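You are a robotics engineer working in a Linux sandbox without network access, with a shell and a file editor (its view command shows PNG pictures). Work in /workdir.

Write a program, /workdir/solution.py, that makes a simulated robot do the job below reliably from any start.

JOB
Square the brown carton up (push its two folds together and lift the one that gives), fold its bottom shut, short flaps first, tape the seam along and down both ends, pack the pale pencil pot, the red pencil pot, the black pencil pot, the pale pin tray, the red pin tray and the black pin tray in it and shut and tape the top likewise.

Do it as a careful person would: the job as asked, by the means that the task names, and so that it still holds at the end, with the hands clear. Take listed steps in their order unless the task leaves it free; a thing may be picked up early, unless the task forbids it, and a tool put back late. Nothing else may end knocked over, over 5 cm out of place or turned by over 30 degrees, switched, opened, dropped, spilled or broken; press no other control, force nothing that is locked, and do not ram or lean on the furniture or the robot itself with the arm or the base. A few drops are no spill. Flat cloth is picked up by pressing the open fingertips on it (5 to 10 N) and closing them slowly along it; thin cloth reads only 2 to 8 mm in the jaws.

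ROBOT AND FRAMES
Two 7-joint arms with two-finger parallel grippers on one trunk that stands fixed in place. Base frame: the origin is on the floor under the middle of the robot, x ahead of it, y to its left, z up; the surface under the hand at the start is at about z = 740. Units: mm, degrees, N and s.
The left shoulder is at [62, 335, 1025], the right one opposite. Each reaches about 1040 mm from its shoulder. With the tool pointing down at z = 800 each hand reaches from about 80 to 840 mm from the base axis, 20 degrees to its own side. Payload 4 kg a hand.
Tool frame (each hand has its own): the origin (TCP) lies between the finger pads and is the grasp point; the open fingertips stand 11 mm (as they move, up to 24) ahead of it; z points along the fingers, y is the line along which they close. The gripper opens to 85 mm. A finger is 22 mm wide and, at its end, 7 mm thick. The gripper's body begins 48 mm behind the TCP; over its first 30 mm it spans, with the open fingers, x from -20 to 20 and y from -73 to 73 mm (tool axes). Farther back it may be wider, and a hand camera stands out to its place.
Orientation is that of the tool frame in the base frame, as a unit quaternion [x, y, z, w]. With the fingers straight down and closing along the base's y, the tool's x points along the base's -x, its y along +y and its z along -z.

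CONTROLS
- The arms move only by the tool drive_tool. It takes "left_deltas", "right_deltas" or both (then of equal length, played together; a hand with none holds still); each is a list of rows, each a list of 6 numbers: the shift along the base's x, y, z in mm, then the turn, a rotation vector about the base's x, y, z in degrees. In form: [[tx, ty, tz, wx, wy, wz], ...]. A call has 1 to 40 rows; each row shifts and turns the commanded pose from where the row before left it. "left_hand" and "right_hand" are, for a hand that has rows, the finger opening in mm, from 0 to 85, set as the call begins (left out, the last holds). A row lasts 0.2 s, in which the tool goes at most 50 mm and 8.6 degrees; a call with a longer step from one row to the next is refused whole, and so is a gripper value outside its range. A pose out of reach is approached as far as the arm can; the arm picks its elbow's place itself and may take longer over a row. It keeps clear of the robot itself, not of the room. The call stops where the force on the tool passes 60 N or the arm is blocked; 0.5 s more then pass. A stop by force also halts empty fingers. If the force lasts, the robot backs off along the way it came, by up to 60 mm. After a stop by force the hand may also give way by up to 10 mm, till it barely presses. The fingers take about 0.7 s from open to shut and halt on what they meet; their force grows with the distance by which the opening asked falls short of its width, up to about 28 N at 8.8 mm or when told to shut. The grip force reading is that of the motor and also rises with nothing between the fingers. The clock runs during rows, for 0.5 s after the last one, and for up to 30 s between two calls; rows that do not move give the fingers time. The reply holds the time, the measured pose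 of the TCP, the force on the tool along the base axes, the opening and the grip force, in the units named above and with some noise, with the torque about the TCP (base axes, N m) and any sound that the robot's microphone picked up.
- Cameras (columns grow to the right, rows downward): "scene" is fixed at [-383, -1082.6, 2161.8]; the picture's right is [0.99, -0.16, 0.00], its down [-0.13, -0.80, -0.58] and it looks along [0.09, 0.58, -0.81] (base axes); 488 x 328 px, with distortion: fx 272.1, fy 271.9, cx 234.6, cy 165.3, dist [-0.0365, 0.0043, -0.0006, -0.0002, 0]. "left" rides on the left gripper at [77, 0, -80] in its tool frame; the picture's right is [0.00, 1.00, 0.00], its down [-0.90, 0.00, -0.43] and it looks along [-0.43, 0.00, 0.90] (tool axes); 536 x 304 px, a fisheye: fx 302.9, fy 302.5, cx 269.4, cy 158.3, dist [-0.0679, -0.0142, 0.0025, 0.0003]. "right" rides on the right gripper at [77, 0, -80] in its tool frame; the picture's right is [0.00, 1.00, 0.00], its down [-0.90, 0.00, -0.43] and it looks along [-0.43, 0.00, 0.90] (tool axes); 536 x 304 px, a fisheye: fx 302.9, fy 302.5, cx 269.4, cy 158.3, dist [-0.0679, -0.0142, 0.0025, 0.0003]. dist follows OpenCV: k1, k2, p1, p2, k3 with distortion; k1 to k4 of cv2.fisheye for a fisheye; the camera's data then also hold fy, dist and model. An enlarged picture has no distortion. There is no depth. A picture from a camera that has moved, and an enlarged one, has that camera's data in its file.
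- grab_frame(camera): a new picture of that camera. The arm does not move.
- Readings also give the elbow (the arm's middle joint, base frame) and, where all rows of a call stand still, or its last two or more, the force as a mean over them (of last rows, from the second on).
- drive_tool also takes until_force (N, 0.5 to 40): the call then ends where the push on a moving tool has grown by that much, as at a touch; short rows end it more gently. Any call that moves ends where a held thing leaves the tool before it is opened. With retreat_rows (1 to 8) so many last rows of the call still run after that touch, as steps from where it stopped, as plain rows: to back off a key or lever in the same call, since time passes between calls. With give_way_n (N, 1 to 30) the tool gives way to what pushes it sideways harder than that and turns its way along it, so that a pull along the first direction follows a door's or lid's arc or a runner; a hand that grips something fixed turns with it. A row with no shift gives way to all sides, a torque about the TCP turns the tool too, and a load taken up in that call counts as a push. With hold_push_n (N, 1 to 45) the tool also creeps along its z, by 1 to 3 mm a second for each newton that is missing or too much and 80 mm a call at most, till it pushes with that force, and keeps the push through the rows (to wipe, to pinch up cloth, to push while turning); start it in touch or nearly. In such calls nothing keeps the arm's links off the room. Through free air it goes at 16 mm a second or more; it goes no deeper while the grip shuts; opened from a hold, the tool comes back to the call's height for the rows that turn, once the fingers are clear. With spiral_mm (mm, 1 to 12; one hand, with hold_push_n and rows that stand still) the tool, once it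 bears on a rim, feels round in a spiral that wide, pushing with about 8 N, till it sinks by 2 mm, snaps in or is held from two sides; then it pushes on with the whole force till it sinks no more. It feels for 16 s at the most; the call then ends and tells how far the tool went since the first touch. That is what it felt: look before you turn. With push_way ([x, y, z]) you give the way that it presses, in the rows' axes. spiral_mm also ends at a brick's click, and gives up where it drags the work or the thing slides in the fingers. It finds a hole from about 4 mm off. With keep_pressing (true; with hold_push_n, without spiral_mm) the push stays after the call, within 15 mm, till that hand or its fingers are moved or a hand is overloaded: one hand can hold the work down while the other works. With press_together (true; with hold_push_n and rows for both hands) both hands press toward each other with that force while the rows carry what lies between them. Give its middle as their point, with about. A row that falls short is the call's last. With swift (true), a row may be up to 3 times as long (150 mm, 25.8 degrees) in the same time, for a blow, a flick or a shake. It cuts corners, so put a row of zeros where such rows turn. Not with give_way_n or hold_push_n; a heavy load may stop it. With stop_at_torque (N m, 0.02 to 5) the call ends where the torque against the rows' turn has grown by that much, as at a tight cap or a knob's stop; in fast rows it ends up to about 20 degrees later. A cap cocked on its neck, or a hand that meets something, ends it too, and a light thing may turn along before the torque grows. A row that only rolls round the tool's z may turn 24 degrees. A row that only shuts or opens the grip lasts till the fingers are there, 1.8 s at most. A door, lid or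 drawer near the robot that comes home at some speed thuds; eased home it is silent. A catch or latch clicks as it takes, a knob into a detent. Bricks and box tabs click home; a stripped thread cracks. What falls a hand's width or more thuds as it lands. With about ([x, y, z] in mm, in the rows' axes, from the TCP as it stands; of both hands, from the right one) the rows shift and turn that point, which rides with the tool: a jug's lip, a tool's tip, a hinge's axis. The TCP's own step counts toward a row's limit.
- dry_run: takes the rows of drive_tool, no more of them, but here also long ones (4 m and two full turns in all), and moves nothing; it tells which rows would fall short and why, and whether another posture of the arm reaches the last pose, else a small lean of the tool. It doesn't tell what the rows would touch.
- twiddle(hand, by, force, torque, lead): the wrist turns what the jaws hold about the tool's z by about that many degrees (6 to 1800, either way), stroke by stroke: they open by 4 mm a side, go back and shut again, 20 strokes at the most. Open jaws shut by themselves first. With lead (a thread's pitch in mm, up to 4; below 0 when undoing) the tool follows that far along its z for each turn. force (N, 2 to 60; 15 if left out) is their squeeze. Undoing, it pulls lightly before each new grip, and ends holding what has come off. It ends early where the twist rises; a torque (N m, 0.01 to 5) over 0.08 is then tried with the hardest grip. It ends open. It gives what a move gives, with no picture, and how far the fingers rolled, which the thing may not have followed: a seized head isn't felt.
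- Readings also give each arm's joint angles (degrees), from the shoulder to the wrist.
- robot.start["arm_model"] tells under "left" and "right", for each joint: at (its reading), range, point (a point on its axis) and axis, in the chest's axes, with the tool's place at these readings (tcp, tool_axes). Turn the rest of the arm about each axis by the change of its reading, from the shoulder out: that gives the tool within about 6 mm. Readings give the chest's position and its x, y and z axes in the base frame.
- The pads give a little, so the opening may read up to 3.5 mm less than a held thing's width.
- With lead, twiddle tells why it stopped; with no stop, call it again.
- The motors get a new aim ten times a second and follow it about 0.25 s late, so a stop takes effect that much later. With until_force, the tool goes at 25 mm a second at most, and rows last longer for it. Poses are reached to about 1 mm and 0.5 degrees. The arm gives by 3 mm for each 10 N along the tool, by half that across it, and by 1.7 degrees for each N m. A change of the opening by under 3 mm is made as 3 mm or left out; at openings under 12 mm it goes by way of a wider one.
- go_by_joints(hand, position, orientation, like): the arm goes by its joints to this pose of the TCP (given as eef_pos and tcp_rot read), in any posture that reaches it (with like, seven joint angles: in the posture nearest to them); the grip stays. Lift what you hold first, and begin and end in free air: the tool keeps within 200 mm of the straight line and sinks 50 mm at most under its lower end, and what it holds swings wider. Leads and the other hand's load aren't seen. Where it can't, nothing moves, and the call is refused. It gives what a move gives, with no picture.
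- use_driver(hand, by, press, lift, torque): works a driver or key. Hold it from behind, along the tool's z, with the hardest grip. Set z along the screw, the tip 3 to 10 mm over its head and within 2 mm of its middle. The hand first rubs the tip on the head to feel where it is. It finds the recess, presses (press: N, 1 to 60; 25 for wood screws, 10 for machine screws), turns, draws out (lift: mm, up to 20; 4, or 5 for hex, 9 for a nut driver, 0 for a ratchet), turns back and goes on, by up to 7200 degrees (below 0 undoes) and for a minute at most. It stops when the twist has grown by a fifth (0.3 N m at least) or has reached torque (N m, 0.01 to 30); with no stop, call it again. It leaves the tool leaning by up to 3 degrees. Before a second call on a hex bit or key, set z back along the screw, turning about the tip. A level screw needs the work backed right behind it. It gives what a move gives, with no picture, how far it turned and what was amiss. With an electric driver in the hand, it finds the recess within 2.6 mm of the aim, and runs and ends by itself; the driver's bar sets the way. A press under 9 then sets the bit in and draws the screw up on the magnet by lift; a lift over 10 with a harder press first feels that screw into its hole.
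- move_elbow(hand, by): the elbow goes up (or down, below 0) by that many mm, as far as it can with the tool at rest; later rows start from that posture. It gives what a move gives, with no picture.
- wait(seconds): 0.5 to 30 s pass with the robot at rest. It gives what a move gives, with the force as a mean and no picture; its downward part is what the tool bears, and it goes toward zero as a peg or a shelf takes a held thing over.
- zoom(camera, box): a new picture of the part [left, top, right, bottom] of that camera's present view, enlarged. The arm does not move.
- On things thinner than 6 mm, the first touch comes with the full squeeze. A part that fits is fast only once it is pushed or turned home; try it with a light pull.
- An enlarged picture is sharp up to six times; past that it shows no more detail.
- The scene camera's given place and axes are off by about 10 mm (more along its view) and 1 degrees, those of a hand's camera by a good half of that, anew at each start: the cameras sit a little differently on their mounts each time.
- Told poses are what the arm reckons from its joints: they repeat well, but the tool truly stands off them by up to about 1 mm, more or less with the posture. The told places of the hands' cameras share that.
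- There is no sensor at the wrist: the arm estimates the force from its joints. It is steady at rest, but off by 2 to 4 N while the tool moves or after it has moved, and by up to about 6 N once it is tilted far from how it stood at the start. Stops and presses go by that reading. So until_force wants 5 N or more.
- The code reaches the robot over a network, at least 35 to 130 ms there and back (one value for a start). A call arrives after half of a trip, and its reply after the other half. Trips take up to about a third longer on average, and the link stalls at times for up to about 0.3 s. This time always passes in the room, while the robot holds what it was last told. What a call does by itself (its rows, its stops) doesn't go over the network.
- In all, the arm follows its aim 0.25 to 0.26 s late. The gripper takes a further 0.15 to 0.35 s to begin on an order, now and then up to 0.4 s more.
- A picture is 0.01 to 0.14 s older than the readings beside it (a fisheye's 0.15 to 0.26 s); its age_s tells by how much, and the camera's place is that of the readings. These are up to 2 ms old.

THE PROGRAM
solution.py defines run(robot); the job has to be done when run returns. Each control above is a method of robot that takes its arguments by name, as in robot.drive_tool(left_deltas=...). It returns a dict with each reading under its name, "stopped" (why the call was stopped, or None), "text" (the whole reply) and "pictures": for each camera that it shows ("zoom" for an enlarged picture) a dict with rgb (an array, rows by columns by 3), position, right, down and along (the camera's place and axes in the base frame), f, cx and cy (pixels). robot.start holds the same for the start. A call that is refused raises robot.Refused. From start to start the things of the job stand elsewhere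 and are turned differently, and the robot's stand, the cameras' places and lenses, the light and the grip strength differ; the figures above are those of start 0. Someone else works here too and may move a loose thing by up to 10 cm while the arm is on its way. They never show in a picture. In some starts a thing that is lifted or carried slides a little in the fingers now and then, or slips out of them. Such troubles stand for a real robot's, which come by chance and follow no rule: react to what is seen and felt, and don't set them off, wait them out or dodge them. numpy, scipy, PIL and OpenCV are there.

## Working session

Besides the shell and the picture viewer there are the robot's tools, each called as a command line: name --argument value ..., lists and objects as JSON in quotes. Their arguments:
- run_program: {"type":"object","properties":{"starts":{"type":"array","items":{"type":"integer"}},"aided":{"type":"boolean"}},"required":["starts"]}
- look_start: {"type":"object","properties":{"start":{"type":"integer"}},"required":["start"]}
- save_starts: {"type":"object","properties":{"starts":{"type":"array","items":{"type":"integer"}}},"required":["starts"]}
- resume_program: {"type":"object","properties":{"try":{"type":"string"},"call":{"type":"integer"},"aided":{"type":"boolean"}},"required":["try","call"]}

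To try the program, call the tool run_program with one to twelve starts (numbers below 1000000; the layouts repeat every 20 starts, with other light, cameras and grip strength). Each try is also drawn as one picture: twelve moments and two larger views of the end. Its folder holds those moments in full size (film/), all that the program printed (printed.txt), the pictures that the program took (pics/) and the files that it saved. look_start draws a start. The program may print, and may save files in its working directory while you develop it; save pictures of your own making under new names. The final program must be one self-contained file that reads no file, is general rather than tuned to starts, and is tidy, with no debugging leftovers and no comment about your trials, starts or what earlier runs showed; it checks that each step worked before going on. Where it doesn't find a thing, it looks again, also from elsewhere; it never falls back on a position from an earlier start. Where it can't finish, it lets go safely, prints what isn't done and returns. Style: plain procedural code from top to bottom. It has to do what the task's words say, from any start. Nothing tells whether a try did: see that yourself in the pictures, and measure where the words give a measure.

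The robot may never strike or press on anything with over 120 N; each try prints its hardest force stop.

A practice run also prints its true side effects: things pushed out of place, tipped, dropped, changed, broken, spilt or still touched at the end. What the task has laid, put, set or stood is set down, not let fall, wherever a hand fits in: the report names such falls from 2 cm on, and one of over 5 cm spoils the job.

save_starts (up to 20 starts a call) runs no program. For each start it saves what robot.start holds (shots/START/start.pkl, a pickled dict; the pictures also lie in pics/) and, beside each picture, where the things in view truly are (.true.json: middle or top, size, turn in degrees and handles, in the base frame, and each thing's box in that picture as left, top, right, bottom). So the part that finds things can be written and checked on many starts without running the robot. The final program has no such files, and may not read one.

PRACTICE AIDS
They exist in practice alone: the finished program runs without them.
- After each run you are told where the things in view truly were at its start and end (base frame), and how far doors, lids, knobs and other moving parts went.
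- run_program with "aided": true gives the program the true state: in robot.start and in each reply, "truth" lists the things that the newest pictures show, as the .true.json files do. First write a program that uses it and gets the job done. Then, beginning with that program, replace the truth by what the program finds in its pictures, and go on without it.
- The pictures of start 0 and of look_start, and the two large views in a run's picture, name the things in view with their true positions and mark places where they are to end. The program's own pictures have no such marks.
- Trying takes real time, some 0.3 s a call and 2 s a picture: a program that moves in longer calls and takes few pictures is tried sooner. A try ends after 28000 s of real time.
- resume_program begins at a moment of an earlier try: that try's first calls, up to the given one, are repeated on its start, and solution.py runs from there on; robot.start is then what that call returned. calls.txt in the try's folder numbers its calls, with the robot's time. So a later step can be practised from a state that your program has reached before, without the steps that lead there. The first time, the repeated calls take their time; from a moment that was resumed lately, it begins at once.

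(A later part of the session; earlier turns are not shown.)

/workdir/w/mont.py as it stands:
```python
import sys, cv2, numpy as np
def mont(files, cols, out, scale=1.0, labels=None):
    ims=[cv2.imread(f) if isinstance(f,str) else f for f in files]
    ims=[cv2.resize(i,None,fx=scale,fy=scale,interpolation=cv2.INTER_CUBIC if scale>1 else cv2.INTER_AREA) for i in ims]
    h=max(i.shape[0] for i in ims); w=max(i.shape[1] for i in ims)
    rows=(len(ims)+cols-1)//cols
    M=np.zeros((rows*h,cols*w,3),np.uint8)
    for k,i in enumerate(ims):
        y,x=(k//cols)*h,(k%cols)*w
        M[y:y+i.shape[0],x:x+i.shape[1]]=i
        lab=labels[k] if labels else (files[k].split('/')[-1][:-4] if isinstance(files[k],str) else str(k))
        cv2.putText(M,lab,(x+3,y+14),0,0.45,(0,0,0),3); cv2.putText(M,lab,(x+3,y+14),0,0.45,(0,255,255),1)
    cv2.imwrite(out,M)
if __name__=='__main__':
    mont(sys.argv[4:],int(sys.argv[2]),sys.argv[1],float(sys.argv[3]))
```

```bash
cd /workdir; ls; ls w; cat w/lib1.py; cat w/kin.py
```

```text
pics
runs
shots
solution.py
start0
w
box.py
e1.py
e10.py
e11.py
e2.py
e3.py
e4.py
e5.py
e6.py
e7.py
e8.py
e9.py
gun.py
kin.py
lib0.py
lib1.py
m.png
m2.png
mm.py
mont.py
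pr.sh
t1.py
t2.py
t3.py
vis.py
import numpy as np, cv2, pickle, json
from scipy.spatial.transform import Rotation as Rot
np.set_printoptions(precision=1, suppress=True, linewidth=200)
HANDS = ('left','right')
class S: pass
def init(robot):
    S.robot = robot; S.last = robot.start; S.n = 0
    S.cmd = {h: pose(h) for h in HANDS}
def unit(v):
    v = np.array(v, float); return v/np.linalg.norm(v)
def frame(z, y):
    z = unit(z); y = np.array(y, float); y = unit(y - z*(y@z)); return np.column_stack([np.cross(y, z), y, z])
def frame_zx(z, x):
    z = unit(z); x = np.array(x, float); x = unit(x - z*(x@z)); return np.column_stack([x, np.cross(z, x), z])
def rv(axis, deg): return Rot.from_rotvec(unit(axis)*np.radians(deg)).as_matrix()
def sind(a): return np.sin(np.radians(a))
def cosd(a): return np.cos(np.radians(a))
UP = np.array([0,0,1.]); DOWN = frame([0,0,-1],[0,1,0])
def pose(h): return np.array(S.last[h+'_eef_pos'], float), Rot.from_quat(S.last[h+'_tcp_rot']).as_matrix()
def force(h): return np.array(S.last[h+'_force'], float)
def show(tag='', hands=HANDS):
    r = S.last
    print(tag, 't', r['time'], 'stopped', r['stopped'])
    for h in hands:
        print('   ', h[0], r[h+'_eef_pos'], 'err', pose(h)[0]-S.cmd[h][0], '%.1f'%np.degrees(Rot.from_matrix(pose(h)[1]@S.cmd[h][1].T).magnitude()), 'F', r[h+'_force'], 'gap', r[h+'_finger_gap'], r[h+'_grasp_force'], [int(a) for a in r[h+'_joint angles']])
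def rows_for(ways, step=45., ang=8.):
    """ways: hand -> list of poses (equal lengths). Returns rows."""
    cur = dict(S.cmd); rows = {h: [] for h in ways}
    for i in range(len(next(iter(ways.values())))):
        d = {}
        for h in ways:
            p, R = ways[h][i]
            d[h] = np.r_[np.array(p,float)-cur[h][0], Rot.from_matrix(R@cur[h][1].T).as_rotvec(degrees=True)]
            cur[h] = (np.array(p,float), R)
        n = int(max(1, max(max(np.ceil(np.linalg.norm(x[:3])/step), np.ceil(np.linalg.norm(x[3:])/ang)) for x in d.values())))
        for h in ways: rows[h] += [[float(v) for v in d[h]/n]]*n
    return rows, cur
def go(left=None, right=None, lg=None, rg=None, step=45., ang=8., hold=0, **kw):
    ways = {h: (w if isinstance(w, list) else [w]) for h, w in (('left',left),('right',right)) if w is not None}
    for h, g in (('left',lg),('right',rg)):
        if g is not None and h not in ways: ways[h] = [S.cmd[h]]*(len(next(iter(ways.values()))) if ways else 1)
    rows, cur = rows_for(ways, step, ang)
    for h in rows: rows[h] += [[0.]*6]*hold
    n = len(next(iter(rows.values())))
    for i in range(0, n, 40):
        a = {h+'_deltas': rows[h][i:i+40] for h in rows}
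        if lg is not None: a['left_hand'] = lg
        if rg is not None: a['right_hand'] = rg
        S.last = S.robot.drive_tool(**a, **kw)
        if S.last['stopped']: break
    for h in ways:
        S.cmd[h] = pose(h) if (S.last['stopped'] or kw) else cur[h]
    return S.last
def sync():
    S.cmd = {h: pose(h) for h in HANDS}
def wait(s): S.last = S.robot.wait(seconds=s); return S.last
def save(p, name, r=None):
    pickle.dump((p, r and {k:v for k,v in r.items() if k!='pictures'}), open(name+'.pkl','wb')); cv2.imwrite(name+'.png', p['rgb'][:,:,::-1])
def grab(cam, name=None):
    r = S.robot.grab_frame(camera=cam); p = r['pictures'][cam]; S.pic = r
    if name: save(p, name, r)
    return p
def zoom(cam, box, name=None):
    r = S.robot.zoom(camera=cam, box=box); p = r['pictures']['zoom']; S.pic = r
    if name: save(p, name, r)
    return p
CAM_P = np.array([77.,0,-80]); CAM_R = np.array([[0,1,0],[-0.9027,0,-0.4302],[-0.4302,0,0.9027]]).T
def cam_pose(eye, target, up=(0,0,1)):
    al = unit(np.array(target,float)-eye); up = np.array(up,float)
    dn = unit(up - al*(up@al))
    C = np.column_stack([np.cross(dn, al), dn, al]); R = C@CAM_R.T
    return np.array(eye,float) - R@CAM_P, R
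def zoom_at(cam, X, half, name=None):
    if cam == 'scene':
        if not hasattr(S,'scene'): S.scene = S.robot.start['pictures'].get('scene') or grab('scene')
        p = S.scene; d = np.array(X,float)-p['position']; x,y,z = d@p['right'], d@p['down'], d@p['along']
        u, v = p['cx']+p['f']*x/z, p['cy']+p['f']*y/z; H, W = 328, 488; f = p['f']
    else:
        P, R = pose(cam); d = (R@CAM_R).T@(np.array(X,float)-P-R@CAM_P); x,y,z = d
        rr = np.hypot(x,y); th = np.arctan2(rr,z); td = th*(1-0.068*th**2-0.014*th**4); f = 302.9
        u, v = 269+f*td*x/rr, 158+f*td*y/rr; H, W = 304, 536
    h = half*f/np.linalg.norm(d)
    return zoom(cam, [int(max(0,u-h)),int(max(0,v-h)),int(min(W,u+h)),int(min(H,v+h))], name)
def truth(r=None):
    r = r or S.last
    return {t['name'].replace('brown carton ','').replace('brown carton','carton'): t for t in r.get('truth', [])}
def state(tag='', r=None):
    t = truth(r)
    s = ' '.join(f"{n.replace(' flap','').replace('bottom','B').replace('top','T').replace(' wall','W').replace(' ','')}={v['now']:.1f}" for n, v in sorted(t.items()) if 'now' in v)
    for n in ('carton','red tape gun'):
        if n in t: s += f" | {n} {t[n]['centre']} y{t[n]['yaw']} t{t[n]['tilt']}"
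    print(tag, s)
def snap(tag, X, half=260):
    S.n += 1; zoom_at('scene', X, half, f's{S.n:02d}_{tag}'); state(tag, S.pic)
def go2(**kw):
    """go, and go on after a 'left the tool' stop"""
    for _ in range(3):
        r = go(**kw)
        if not (r['stopped'] and 'left the tool' in r['stopped']): return r
        for h in HANDS:
            if isinstance(kw.get(h), list): kw[h] = kw[h][-1:]
    return r
ARM = {}
def skew(a): return np.array([[0,-a[2],a[1]],[a[2],0,-a[0]],[-a[1],a[0],0]])
def load_arms(start):
    for h in HANDS:
        m = start['arm_model'][h]; ax = [unit(a) for a in m['axis']]; chest = np.array(start['chest position'])
        ARM[h] = dict(at=np.array(m['at']), lim=np.array(m['range']), pt=np.array(m['point'])+chest, ax=np.array(ax),
                      K=[skew(a) for a in ax], tcp=np.array(m['tcp'])+chest, R=Rot.from_matrix(np.array(m['tool_axes']).T).as_matrix())
def fk(h, Q):
    m = ARM[h]; d = np.radians(Q-m['at']); n = len(Q)
    R = np.tile(np.eye(3), (n,1,1)); t = np.zeros((n,3)); pts = np.zeros((n,7,3)); axs = np.zeros((n,7,3))
    s, c = np.sin(d)[...,None,None], 1-np.cos(d)[...,None,None]
    for i in range(7):
        pts[:,i] = R@m['pt'][i]+t; axs[:,i] = R@m['ax'][i]; K = m['K'][i]
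        R = R@(np.eye(3)+s[:,i]*K+c[:,i]*(K@K)); t = pts[:,i]-R@m['pt'][i]
    return R@m['tcp']+t, R@m['R'], pts, axs
def ik(h, Q, p, R, iters=40, w=300.):
    Q = np.array(Q, float)
    for _ in range(iters):
        p1, R1, pts, axs = fk(h, Q)
        e = np.hstack([p-p1, w*Rot.from_matrix(R@R1.transpose(0,2,1)).as_rotvec()])
        n = np.linalg.norm(e, axis=1)
        if n.max() < 0.5: break
        Jt = np.concatenate([np.cross(axs, p1[:,None]-pts), w*axs], axis=2)
        e *= np.minimum(1, 120/(n+1e-9))[:,None]
        Q += np.degrees(Jt@np.linalg.solve(Jt.transpose(0,2,1)@Jt+100*np.eye(6), e[...,None]))[...,0]
    return Q, n, pts
def joints(h): return np.array(S.last[h+'_joint angles'])
def densify(path, step=60., ang=15.):
    out = [path[0]]
    for p, R in path[1:]:
        p0, R0 = out[-1]; w = Rot.from_matrix(R@R0.T).as_rotvec()
        n = int(max(1, np.ceil(np.linalg.norm(p-p0)/step), np.ceil(np.degrees(np.linalg.norm(w))/ang)))
        out += [(p0+(p-p0)*k/n, Rot.from_rotvec(w*k/n).as_matrix()@R0) for k in range(1, n+1)]
    return out
def strain(h, Q, miss, pts):
    room = ARM[h]['lim'][:,1]-np.abs(Q)
    room[:,3] = np.minimum(145-Q[:,3], Q[:,3]-2)
    c = (np.maximum(0, 22-room)**2).sum(1)/50+np.minimum(miss, 100)*(miss > 1)
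    c += (np.maximum(0, 1150-pts[:,3,2])/50)**2+(1450-pts[:,3,2])/300
    side = 1 if h == 'left' else -1
    c += (np.maximum(0, 200-side*pts[:,3,1])/60)**2
    return c
def path_cost(h, Q, path):
    worst = np.zeros(len(Q)); tr = []
    for p, R in densify(path):
        Q, miss, pts = ik(h, Q, p, R, 5); worst = np.maximum(worst, strain(h, Q, miss, pts)); tr.append(Q)
    return worst, np.array(tr)
def postures(h, p, R):
    side = 1 if h == 'left' else -1
    az = -side*np.degrees(np.arctan2(p[1]-side*330, p[0]-60))
    Q = np.array([[az+j3*0.8, 30, j3, 90, j5, j6, j7] for j3 in range(-90, 91, 20) for j5, j6 in ((0,70),(90,70),(-90,70)) for j7 in (-90, 90)], float)
    Q, miss, _ = ik(h, Q, p, R, 50); Q = Q[miss < 1]
    flip = Q+[0,0,0,0,180,0,180]; flip[:,5] *= -1
    Q = (np.vstack([Q, flip])+180) % 360-180
    Q = Q[((Q > ARM[h]['lim'][:,0]) & (Q < ARM[h]['lim'][:,1])).all(1)]
    return Q[np.unique(np.round(Q/8), axis=0, return_index=True)[1]]
def best_posture(h, path, verbose=False):
    Q = postures(h, *path[0])
    if not len(Q): return None, 1e3
    c, tr = path_cost(h, Q, path); k = np.argmin(c)
    if verbose: print('  posture', h, 'cost %.1f'%c[k], tr[0,k].astype(int), tr[-1,k].astype(int), 'max', np.abs(tr[:,k]).max(0).astype(int))
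    return Q[k], c[k]
def enter(h, path, verbose=True):
    q, c = best_posture(h, path, verbose)
    p, R = path[0]
    S.last = S.robot.go_by_joints(hand=h, position=[float(v) for v in p], orientation=[float(v) for v in Rot.from_matrix(R).as_quat()], like=[float(v) for v in q])
    S.cmd[h] = pose(h)
```

```bash
cd /workdir; cat w/box.py; cat w/gun.py; cat w/e11.py; cat w/e10.py
```

```text
def tipz(g): return np.interp(g, [0,40,50,70,85], [24,22.7,22.3,17,11])
def tip_pose(p, R, off): return (p-R@np.array(off,float), R)
def tip_now(h, off): p, R = pose(h); return p+R@np.array(off,float)
def pinch_pose(h, c, M, rho, lam, gap, off=(0,0), skew=0, g=50):
    """M: u, n, a. rho: direction of the hand's lean, from n toward a."""
    sg = -1 if h == 'left' else 1; u, n, a = M.T
    along = n*cosd(skew)+u*sind(skew); out = sg*(u*cosd(skew)-n*sind(skew))
    r = along*cosd(rho)+a*sind(rho)
    R = frame_zx(-(out*sind(lam)+r*cosd(lam)), r)
    return tip_pose(c+sg*110*u+along*off[0]+a*off[1]+out*gap, R, (11,0,tipz(g)))
def flip_frames(c0, M0, c1, turn, n=8):
    hi = 740+168; out = []
    for k, z in [(0,c0[2]),(0,(c0[2]+hi)/2)]+[(i/n,hi) for i in range(1,n)]+[(1,max(c1[2]+20,hi-15)),(1,c1[2])]:
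        c = c0+(c1-c0)*k; c[2] = z; out.append((c, rv(M0[:,0], turn*k)@M0))
    return out
def touch_pose(p, nrm, R, g=0, finger=0):
    """Fingertips (or one of them) against the surface point p with outward normal nrm."""
    n = np.abs(R.T@nrm); half = 3.5 if finger else g/2+7
    return tip_pose(p+nrm*(11*n[0]+half*n[1]), R, (0, finger*(g/2+3.5), tipz(g)))
def flap_point(T, out, along, b, r, gap=0, short=False):
    """Point on a flap's outer face; out: the wall's normal; b: fold angle."""
    d = UP*cosd(b)-out*sind(b); n = out*cosd(b)+UP*sind(b)
    return T+out*(112 if short else 82)-4*short*UP+along+d*r+n*(1.5+gap), n
def edge_pose(T, out, along, b, R, g, press, back=0):
    """Fingertips from above on the free edge of a long flap."""
    p = T+out*82+along+(UP*cosd(b)-out*sind(b))*(82-press)+1.5*sind(b)*UP+back*out
    return touch_pose(p, UP, R, g)
ROLLER = np.array([141.5,-50.5,0.])
def gun_grip(gamma, xg=-55):
    z = np.array([sind(gamma),0,-cosd(gamma)]); x = np.array([cosd(gamma),0,sind(gamma)])
    return np.array([xg,-17,2.]), frame_zx(z, x)
def hand_for_gun(G, grip):
    return G[0]+G[1]@grip[0], G[1]@grip[1]
def gun_at(roller, s, phi):
    x = -(s*cosd(phi)+UP*sind(phi)); y = -s*sind(phi)+UP*cosd(phi)
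    R = np.column_stack([x,y,np.cross(x,y)]); return roller-R@ROLLER, R
def gun_err(grip, tag=''):
    t = truth(S.pic).get('red tape gun')
    if not t: print(tag, 'gun not seen'); return
    p, R = pose('right'); Rg = R@grip[1].T; pg = p-Rg@grip[0]
    print(tag, 'centre', Rg.T@(np.array(t['centre'])-pg), 'handle', Rg.T@(np.array(t['handles'][0])-pg)-[-93.4,-17,0], 'tilt', t['tilt'], 'F', force('right'), S.last['right_wrist_torque'], 'gap', S.last['right_finger_gap'], S.last['right_grasp_force'])
def run(robot):
    init(robot); load_arms(robot.start)
    u = np.array([cosd(-87),sind(-87),0]); v = np.cross(UP, u)
    T = np.array([377.5,-231.5,917.])
    def P(a, b, z): return T+a*u+b*v+z*UP
    def up(ps, z): return (ps[0]+z*UP, ps[1])
    def rep(tag): show(tag); state('   ')
    grip = gun_grip(45)
    def at(X, phi):
        G = gun_at(X,-u,phi); p, R = hand_for_gun(G,grip); Q = rv(G[1][:,1], -2); return X+Q@(p-X), Q@R
    path = [at(P(200,0,60),95), at(P(125,0,-50),95), at(P(125,0,13),95), at(P(0,0,13),60), at(P(-125,0,13),42), at(P(-125,0,-50),42)]
    go(right=(pose('right')[0]+[60,80,330], pose('right')[1]), step=30)
    enter('right', path)
    snap('up', P(100,0,150), 300); gun_err(grip); show('up')
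    RL = frame_zx(-(UP*cosd(35)-u*sind(35)), UP)
    hold = touch_pose(P(-60,0,1.5), UP, RL, 85)
    enter('left', [up(hold,180), up(hold,70), hold])
    go(left=up(hold,70), lg=85)
    go(left=up(hold,10), step=10)
    go(left=up(hold,-7), step=3, hold=2); rep('held')
    go(right=[at(P(160,0,-50),95), at(P(135,0,-50),95)], step=25, hold=2); rep('near'); snap('near', P(80,0,0), 150); gun_err(grip)
def run(robot):
    init(robot); load_arms(robot.start)
    u = np.array([cosd(-87),sind(-87),0]); v = np.cross(UP, u)
    T = np.array([377.5,-231.5,917.])
    def P(a, b, z): return T+a*u+b*v+z*UP
    def up(ps, z): return (ps[0]+z*UP, ps[1])
    def rep(tag): show(tag); state('   ')
    G0 = (np.array([392,-571,769.]), rv(UP,10)); grip = gun_grip(45)
    p, R = hand_for_gun(G0, grip)
    def at(X, phi):
        G = gun_at(X,u,phi); p, R = hand_for_gun(G,grip); Q = rv(G[1][:,1], -2); return X+Q@(p-X), Q@R
    path = [(p+250*UP,R),(p,R),(p+250*UP,R), at(P(0,0,150),60), at(P(-160,0,100),100), at(P(-125,0,-50),100), at(P(125,0,13),42), at(P(125,0,-50),42)]
    go(left=up(pose('left'),50), right=up(pose('right'),50))
    go(left=(pose('left')[0]+[0,250,50], pose('left')[1]))
    enter('right', path)
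    go(right=[(p-60*R[:,2]+10*UP,R),(p,R)], rg=60, hold=1)
    go(rg=0, hold=5); show('shut', ['right'])
    go(right=(p+60*UP,R), step=10)
    go(right=path[2:5], step=25, ang=5, hold=2); snap('up', P(-100,0,150), 300); gun_err(grip); show('up')
    d = unit(-u-v); RL = frame_zx(-(UP*cosd(45)+d*sind(45)), UP)
    hold = touch_pose(P(55,0,1.5), UP, RL, 85)
    enter('left', [(hold[0]-150*RL[:,2]+60*UP, RL), up(hold,70), hold])
    go(left=up(hold,70), lg=85); snap('above', T, 250)
    go(left=up(hold,10), step=10); rep('h10')
    go(left=up(hold,-5), step=3, hold=2); rep('held'); snap('held', T, 250)
    go(right=[at(P(-160,0,-50),100), at(P(-135,0,-50),100)], step=25, hold=2); rep('near'); snap('near', P(-60,0,0), 200); gun_err(grip)
```

resume_program --try "023_start3" --call 84 --aided true

```text
start 3: the program ran to its end; ended at 215 s after 10 calls; force stops 0; side effects: carton back bottom is still touched; carton front bottom is still touched; tape gun is still touched; picture: runs/024_start3/film.png
truly, at the start (base frame, mm): brown carton middle [373.0, -155.0, 742.0], turned -90.0 degrees; pale pencil pot middle [572.0, 179.0, 775.0], turned -32.0 degrees; brown carton inside top [331.0, -155.0, 823.0], turned -90.0 degrees; red pencil pot middle [383.0, 103.0, 775.0], turned -168.0 degrees; black pencil pot middle [235.0, 185.0, 775.0], turned 3.0 degrees; pale pin tray middle [545.0, -47.0, 757.0], turned -80.0 degrees; red pin tray middle [345.0, 256.0, 757.0], turned 152.0 degrees; black pin tray middle [581.0, 64.0, 757.0], turned 144.0 degrees; leaflet middle [707.0, -235.0, 873.0], turned -90.0 degrees; brown carton front top flap middle [462.0, -155.0, 742.0], turned to 0.0 degrees (shut 90.0, open 0.0); brown carton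 left top flap middle [458.0, -125.0, 748.0], turned to 0.0 degrees (shut 90.0, open 0.0); brown carton back top flap middle [462.0, -315.0, 751.0], turned to 0.0 degrees (shut 90.0, open 0.0); brown carton left wall middle [373.0, -125.0, 748.0], turned to 2.0 degrees (shut 90.0, open 0.0); brown carton back wall middle [373.0, -315.0, 751.0], turned to 178.0 degrees (shut 90.0, open 0.0); brown carton left bottom flap middle [288.0, -125.0, 748.0], turned to 0.0 degrees (shut 90.0, open 0.0); brown carton front bottom flap middle [284.0, -155.0, 742.0], turned to 0.0 degrees (shut 90.0, open 0.0)
truly, at the end (base frame, mm): brown carton middle [295.0, -238.0, 869.0], turned -87.0 degrees; pale pencil pot middle [572.0, 179.0, 775.0], turned -32.0 degrees; brown carton inside top [377.0, -234.0, 911.0], turned -87.0 degrees; red pencil pot middle [383.0, 103.0, 775.0], turned -168.0 degrees; black pencil pot middle [235.0, 185.0, 775.0], turned 3.0 degrees; pale pin tray middle [545.0, -47.0, 757.0], turned -80.0 degrees; red pin tray middle [345.0, 256.0, 757.0], turned 152.0 degrees; black pin tray middle [581.0, 64.0, 757.0], turned 144.0 degrees; brown carton left bottom flap middle [375.0, -160.0, 913.0], turned to 89.6 degrees (shut 90.0, open 0.0); brown carton back bottom flap middle [418.0, -227.0, 920.0], turned to 86.1 degrees (shut 90.0, open 0.0); brown carton left wall middle [372.0, -120.0, 869.0], turned to 91.8 degrees (shut 90.0, open 0.0); brown carton front bottom flap middle [336.0, -236.0, 919.0], turned to 87.2 degrees (shut 90.0, open 0.0); red tape gun middle [395.0, -429.0, 1003.0], turned 87.0 degrees; brown carton back wall middle [459.0, -225.0, 869.0], turned to 88.2 degrees (shut 90.0, open 0.0); brown carton right bottom flap middle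 [379.0, -302.0, 913.0], turned to 89.6 degrees (shut 90.0, open 0.0); brown carton left top flap middle [372.0, -120.0, 784.0], turned to 0.0 degrees (shut 90.0, open 0.0)
truly, parts that move: brown carton front top flap turns from 90 (shut) to 0 (open) degrees: 0 at the start, 0 to 0 on the way, 0 at the end; brown carton left top flap turns from 90 (shut) to 0 (open) degrees: 0 at the start, 0 to 0 on the way, 0 at the end; brown carton back top flap turns from 90 (shut) to 0 (open) degrees: 0 at the start, 0 to 1.4 on the way, 1.1 at the end; brown carton left wall turns from 90 (shut) to 0 (open) degrees: 2 at the start, 2 to 91.8 on the way, 91.8 at the end; brown carton back wall turns from 90 (shut) to 0 (open) degrees: 178 at the start, 88.2 to 178 on the way, 88.2 at the end; brown carton left bottom flap turns from 90 (shut) to 0 (open) degrees: 0 at the start, 0 to 89.6 on the way, 89.6 at the end; brown carton front bottom flap turns from 90 (shut) to 0 (open) degrees: 0 at the start, 0 to 87.2 on the way, 87.2 at the end; brown carton back bottom flap turns from 90 (shut) to 0 (open) degrees: 48.7 at the start, 48.7 to 86.1 on the way, 86.1 at the end
  posture right cost 4.2 [ 61 -51  41 110  42  66 160] [ 68  39 -18  87  58  98 100] max [ 68  51  44 134  59 103 160]
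up backB=48.7 backW=88.2 frontB=52.0 leftB=88.6 leftW=91.8 rightB=88.7 rightT=0.0 rightW=91.8 | carton [296.0, -238.0, 869.0] y-87.0 t90 | red tape gun [399.0, -493.0, 1113.0] y86.0 t91
 centre [ 0.4 -0.1 -2.3] handle [ 0.  -0.5  1.3] tilt 91 F [ 0.3 -0.5 -6. ] [0.09, -0.17, 0.05] gap 22.0 19.6
up t 201.9 stopped None
    l [355.3, 96.1, 1159.6] err [ 0.5  0.1 -0.1] 0.0 F [-1.7, -1.6, -1.2] gap 0.0 12.6 [-12, -2, -22, 98, -35, 77, -6]
    r [395.9, -481.2, 1169.8] err [0. 0. 0.] 0.0 F [0.3, -0.5, -6.0] gap 22.0 19.6 [61, -51, 41, 111, 42, 66, 159]
  posture left cost 0.2 [ 46  18   1  82 -27  55  52] [ 40  29  -7 101 -41  27  74] max [ 46  29   7 101  41  55  74]
held t 211.9 stopped None
    l [375.1, -166.5, 934.8] err [ 1.1 -1.2  8. ] 0.9 F [-1.9, -2.7, 10.2] gap 88.0 2.1 [38, 29, -11, 102, -40, 26, 73]
    r [395.5, -481.4, 1170.0] err [-0.4 -0.2  0.2] 0.5 F [0.9, -0.1, -6.9] gap 22.0 19.5 [62, -51, 41, 110, 42, 67, 160]
    backB=85.7 backT=1.1 backW=88.2 frontB=86.9 leftB=89.6 leftT=0.0 leftW=91.8 rightB=89.6 | carton [295.0, -238.0, 869.0] y-87.0 t90 | red tape gun [399.0, -494.0, 1113.0] y87.0 t91
near t 214.4 stopped None
    l [375.1, -166.5, 934.6] err [ 1.1 -1.2  7.8] 0.9 F [-1.9, -2.7, 9.9] gap 88.0 2.0 [38, 29, -11, 102, -40, 26, 73]
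    r [391.0, -416.9, 1059.8] err [-1.1 -0.4  0. ] 0.1 F [0.3, -2.4, -7.5] gap 22.0 19.9 [60, -49, 45, 133, 52, 46, 143]
    backB=86.1 backT=1.1 backW=88.2 frontB=87.2 leftB=89.6 leftT=0.0 leftW=91.8 rightB=89.6 | carton [295.0, -238.0, 869.0] y-87.0 t90 | red tape gun [395.0, -429.0, 1003.0] y87.0 t91
near backB=86.1 backT=1.1 backW=88.2 frontB=87.2 leftB=89.6 leftT=0.0 leftW=91.8 rightB=89.6 | carton [295.0, -238.0, 869.0] y-87.0 t90 | red tape gun [395.0, -429.0, 1003.0] y87.0 t91
 centre [ 0.3  0.3 -3.3] handle [ 0.  -0.2  1.5] tilt 91 F [ 0.3 -2.4 -7.5] [0.35, -0.37, 0.11] gap 22.0 19.9
```

```bash
cd /workdir; ls runs/024_start3 runs/024_start3/film; cat runs/024_start3/calls.txt | tail -12 | cut -c1-200; cat w/mm.py
```

```text
runs/024_start3:
calls.txt
film
film.png
pics
printed.txt
s01_up.pkl
s01_up.png
s02_near.pkl
s02_near.png
solution.py

runs/024_start3/film:
00_171s.png
01_181s.png
02_181s.png
03_191s.png
04_191s.png
05_202s.png
06_202s.png
07_202s.png
08_202s.png
09_214s.png
10_214s.png
11_215s.png
83 186.1 s drive_tool
84 187.9 s drive_tool
85 190.9 s drive_tool
86 201.9 s go_by_joints
87 202.1 s grab_frame
88 202.3 s zoom
89 206.2 s go_by_joints
90 207.9 s drive_tool
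91 209.7 s drive_tool
92 211.9 s drive_tool
93 214.4 s drive_tool
94 214.5 s zoom
import sys,glob,cv2,os; sys.path.insert(0,'/workdir/w')
from mont import mont
# usage: mm.py cols scale rot(0/1) patterns...   (in the newest run, or RUN=...)
run=os.environ.get('RUN') and glob.glob('/workdir/runs/'+os.environ['RUN']+'*')[0] or sorted(glob.glob('/workdir/runs/*'))[-1]
f=[x for p in sys.argv[4:] for x in sorted(glob.glob(run+'/'+p+('' if p.endswith('.png') else '*.png')))]
ims=[cv2.imread(x) for x in f]
if sys.argv[3]=='1': ims=[cv2.rotate(i,cv2.ROTATE_180) if i.shape[1]==536 else i for i in ims]
mont(ims,int(sys.argv[1]),'/workdir/w/m.png',float(sys.argv[2]),[os.path.basename(x)[:-4] for x in f])
```

View /workdir/runs/024_start3/film.png

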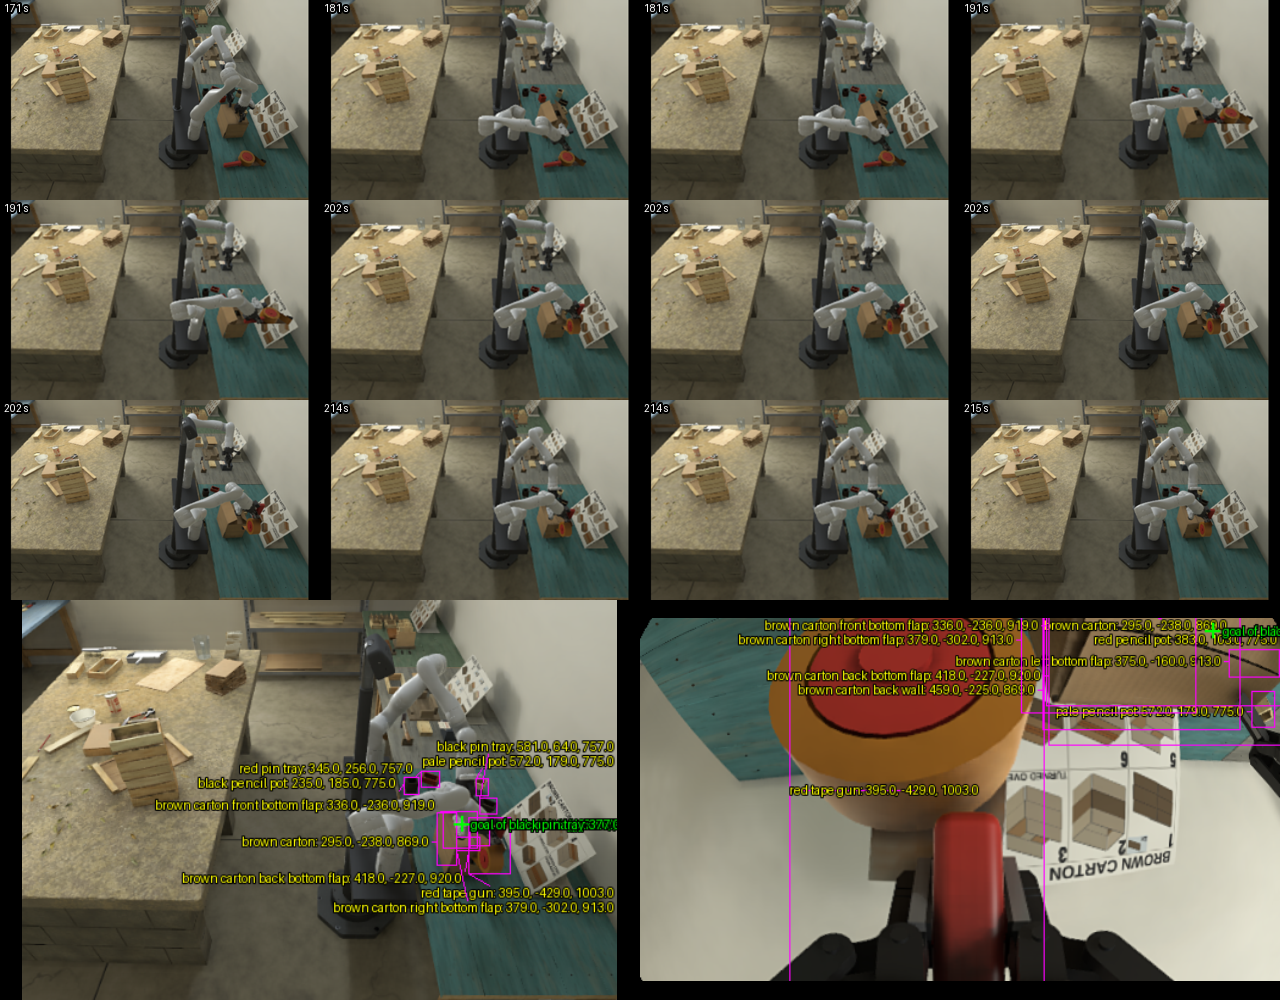

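```bash
cd /workdir; ls runs/*/ | grep -i -E "leaf|gun" | head -20; ls -d runs/*/*leaf* runs/*/*gun* 2>/dev/null | head -30; cat w/vis.py; cat w/t3.py
```

```text
gun.pkl
gun.png
gunsc.pkl
gunsc.png
gunz.pkl
gunz.png
leaf.pkl
leaf.png
leafz.pkl
leafz.png
leafz1.pkl
leafz1.png
leafz2.pkl
leafz2.png
leafz3.pkl
leafz3.png
leafz4.pkl
leafz4.png
leaf0.pkl
leaf0.png
runs/002_start3/gun.pkl
runs/002_start3/gun.png
runs/002_start3/gunsc.pkl
runs/002_start3/gunsc.png
runs/002_start3/gunz.pkl
runs/002_start3/gunz.png
runs/002_start3/leaf.pkl
runs/002_start3/leaf.png
runs/002_start3/leafz.pkl
runs/002_start3/leafz.png
runs/002_start3/leafz1.pkl
runs/002_start3/leafz1.png
runs/002_start3/leafz2.pkl
runs/002_start3/leafz2.png
runs/002_start3/leafz3.pkl
runs/002_start3/leafz3.png
runs/002_start3/leafz4.pkl
runs/002_start3/leafz4.png
runs/003_start3/leaf0.pkl
runs/003_start3/leaf0.png
runs/003_start3/leaf1.pkl
runs/003_start3/leaf1.png
runs/003_start3/leaf2.pkl
runs/003_start3/leaf2.png
runs/003_start3/leaf3.pkl
runs/003_start3/leaf3.png
runs/003_start3/leaf4.pkl
runs/003_start3/leaf4.png
runs/003_start3/leaf5.pkl
runs/003_start3/leaf5.png
import numpy as np, cv2, pickle
def project(p, X):
    d = np.asarray(X,float)-p['position']; x, y, z = d@p['right'], d@p['down'], d@p['along']
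    fy = p.get('fy', p['f']); k = p.get('dist')
    if p.get('model') == 'fisheye':
        r = np.hypot(x,y)+1e-9; t = np.arctan2(r,z); s = t*(1+k[0]*t**2+k[1]*t**4+k[2]*t**6+k[3]*t**8)/r; a, b = x*s, y*s
    else:
        a, b = x/z, y/z
        if k is not None: r2 = a*a+b*b; s = 1+k[0]*r2+k[1]*r2*r2; a, b = a*s, b*s
    return np.stack([p['cx']+p['f']*a, p['cy']+fy*b], -1)
def ray(p, u, v):
    return p['along']+p['right']*(u-p['cx'])/p['f']+p['down']*(v-p['cy'])/p['f']
def ortho(p, O, ex, ey, xr, yr, res, grid=10):
    xs = np.arange(xr[0], xr[1], res); ys = np.arange(yr[1], yr[0], -res)
    X = np.asarray(O,float)+xs[None,:,None]*np.asarray(ex)+ys[:,None,None]*np.asarray(ey)
    uv = project(p, X).astype(np.float32)
    im = cv2.remap(p['rgb'][:,:,::-1].copy(), uv[...,0], uv[...,1], cv2.INTER_CUBIC)
    if grid:
        ov = im.copy()
        for x in range(int(np.ceil(xr[0]/grid))*grid, int(xr[1]), grid):
            c = int((x-xr[0])/res); cv2.line(ov,(c,0),(c,im.shape[0]),(255,255,255),1); cv2.putText(im,str(x),(c+1,12),0,0.35,(0,255,255),1)
        for y in range(int(np.ceil(yr[0]/grid))*grid, int(yr[1]), grid):
            c = int((yr[1]-y)/res); cv2.line(ov,(0,c),(im.shape[1],c),(255,255,255),1); cv2.putText(im,str(y),(1,c-2),0,0.35,(0,255,255),1)
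        im = cv2.addWeighted(im,0.8,ov,0.2,0)
    return im
def load(f): return pickle.load(open(f,'rb'))[0]
def tri(obs):
    A = np.zeros((3,3)); b = np.zeros(3)
    for p,u,v in obs:
        d = ray(p,u,v); d /= np.linalg.norm(d); M = np.eye(3)-np.outer(d,d); A += M; b += M@p['position']
    return np.linalg.solve(A,b)
import sys
exec(open('w/lib1.py').read()); exec(open('w/kin.py').read()); exec(open('w/gun.py').read())
d=pickle.load(open('shots/3/start.pkl','rb')); load_arms(d)
SH={'right':np.array([60,-332,1025.]),'left':np.array([60,332,1025.])}
def feas(h,p,R):
    # best margin (deg) over elbow swivel: J6, J4, with elbow not low
    W=p-310*R[:,2]; dv=W-SH[h]; L=np.linalg.norm(dv)
    if L>725 or L<255: return -min(abs(L-725),abs(L-255))/3
    e=dv/L; a=(421**2-314**2+L*L)/(2*L); r=np.sqrt(max(421**2-a*a,0))
    e1=unit(UP-e*e[2]); e2=np.cross(e,e1); ps=np.radians(np.arange(-75,76,5))
    E=SH[h]+a*e+r*(np.cos(ps)[:,None]*e1+np.sin(ps)[:,None]*e2)
    j6=np.degrees(np.arccos(((W-E)/314)@R[:,2]))
    return min((117-j6).max(), (735-L)/3, (L-240)/3)
for top in (917,836):
  for gam in (20,45,58):
    grip=gun_grip(gam); print('top',top,'gamma',gam)
    print('            '+' '.join('%4d'%s for s in range(-180,180,15)))
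    for c in ((350,-130),(350,-300),(450,-130),(450,-230),(450,-380),(580,-200),(580,-350)):
        row=[]
        for sg in range(-180,180,15):
            s=np.array([cosd(sg),sind(sg),0]); T=np.array([*c,top])
            m=[feas('right',*hand_for_gun(gun_at(T+a*s+z*UP,s,ph),grip)) for a,z,ph in ((-140,-50,85),(-125,13,85),(0,13,60),(125,13,42),(135,-50,42))]
            row.append(min(m))
        print('%-12s'%str(c)+' '.join('%4d'%x if x>-10 else '   .' for x in row))
```

View /workdir/runs/024_start3/s02_near.png

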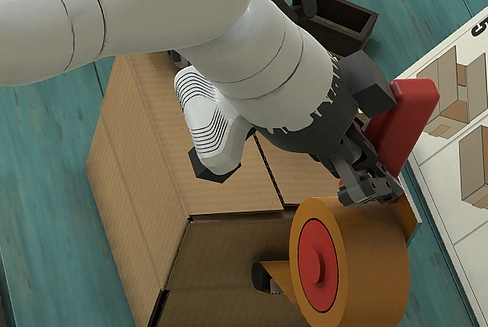

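```bash
cd /workdir; RUN=003 python3 w/mm.py 3 0.9 1 'leaf' ; cp w/m.png w/m2.png;  RUN=002 python3 w/mm.py 2 1.0 0 'gunz' 'gunsc'; ls runs/*/ | grep -i -E "png" | sort | uniq | head -150 | tr '\n' ' '
```

```text
film.png g0.png g1.png g2.png g3.png g4.png g5.png g6.png gun.png gunsc.png gunz.png h1.png h2.png h3.png h4.png h5.png h6.png leaf.png leaf0.png leaf1.png leaf2.png leaf3.png leaf4.png leaf5.png leafz.png leafz1.png leafz2.png leafz3.png leafz4.png left_A.png left_B.png left_Z.png own.png right_A.png right_B.png right_Z.png s01_N0.png s01_above.png s01_arc15.png s01_arc40.png s01_down.png s01_near.png s01_rel.png s01_shut.png s01_sq0.png s01_sq4.png s01_touch.png s01_up.png s02_N.png s02_above.png s02_arc40.png s02_arc6.png s02_arc82.png s02_b95.png s02_lift.png s02_near.png s02_pinch.png s02_press.png s02_rel.png s02_rel4.png s02_short.png s02_sq2.png s02_touch.png s03_F0.png s03_N0.png s03_arc100.png s03_arc15.png s03_arc65.png s03_b20.png s03_held.png s03_lift.png s03_pinch.png s03_press.png s03_rel.png s03_roll30.png s03_sq4.png s03_sq8.png s04_F.png s04_N45.png s04_arc120.png s04_arc40.png s04_arc90.png s04_b120.png s04_near.png s04_pinch.png s04_rel8.png s04_roll10.png s04_roll60.png s04_sq6.png s04_up.png s05_N91.png s05_arc135.png s05_arc70.png s05_arc90.png s05_b20.png s05_free.png s05_pinch.png s05_roll120.png s05_roll40.png s05_sq12.png s05_sq8.png s06_F0.png s06_arc138.png s06_back90.png s06_mid.png s06_rel12.png s06_roll100.png s06_roll60.png s06_sq10.png s07_F45.png s07_end.png s07_held.png s07_phi110.png s07_roll-90.png s07_sq12.png s07_sq16.png s07_wait.png s08_F91.png s08_arc110.png s08_back120.png s08_down.png s08_phi125.png s08_rel16.png s08_sq14.png s08_up.png s09_back100.png s09_back110.png s09_free.png s09_phi132.png s09_sq16.png s10_back85.png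 s10_sq20.png s10_up20.png s10_wait.png s11_arc125.png s11_back70.png s11_up50.png s12_back125.png s12_back60.png s13_wait.png s20.png 
```

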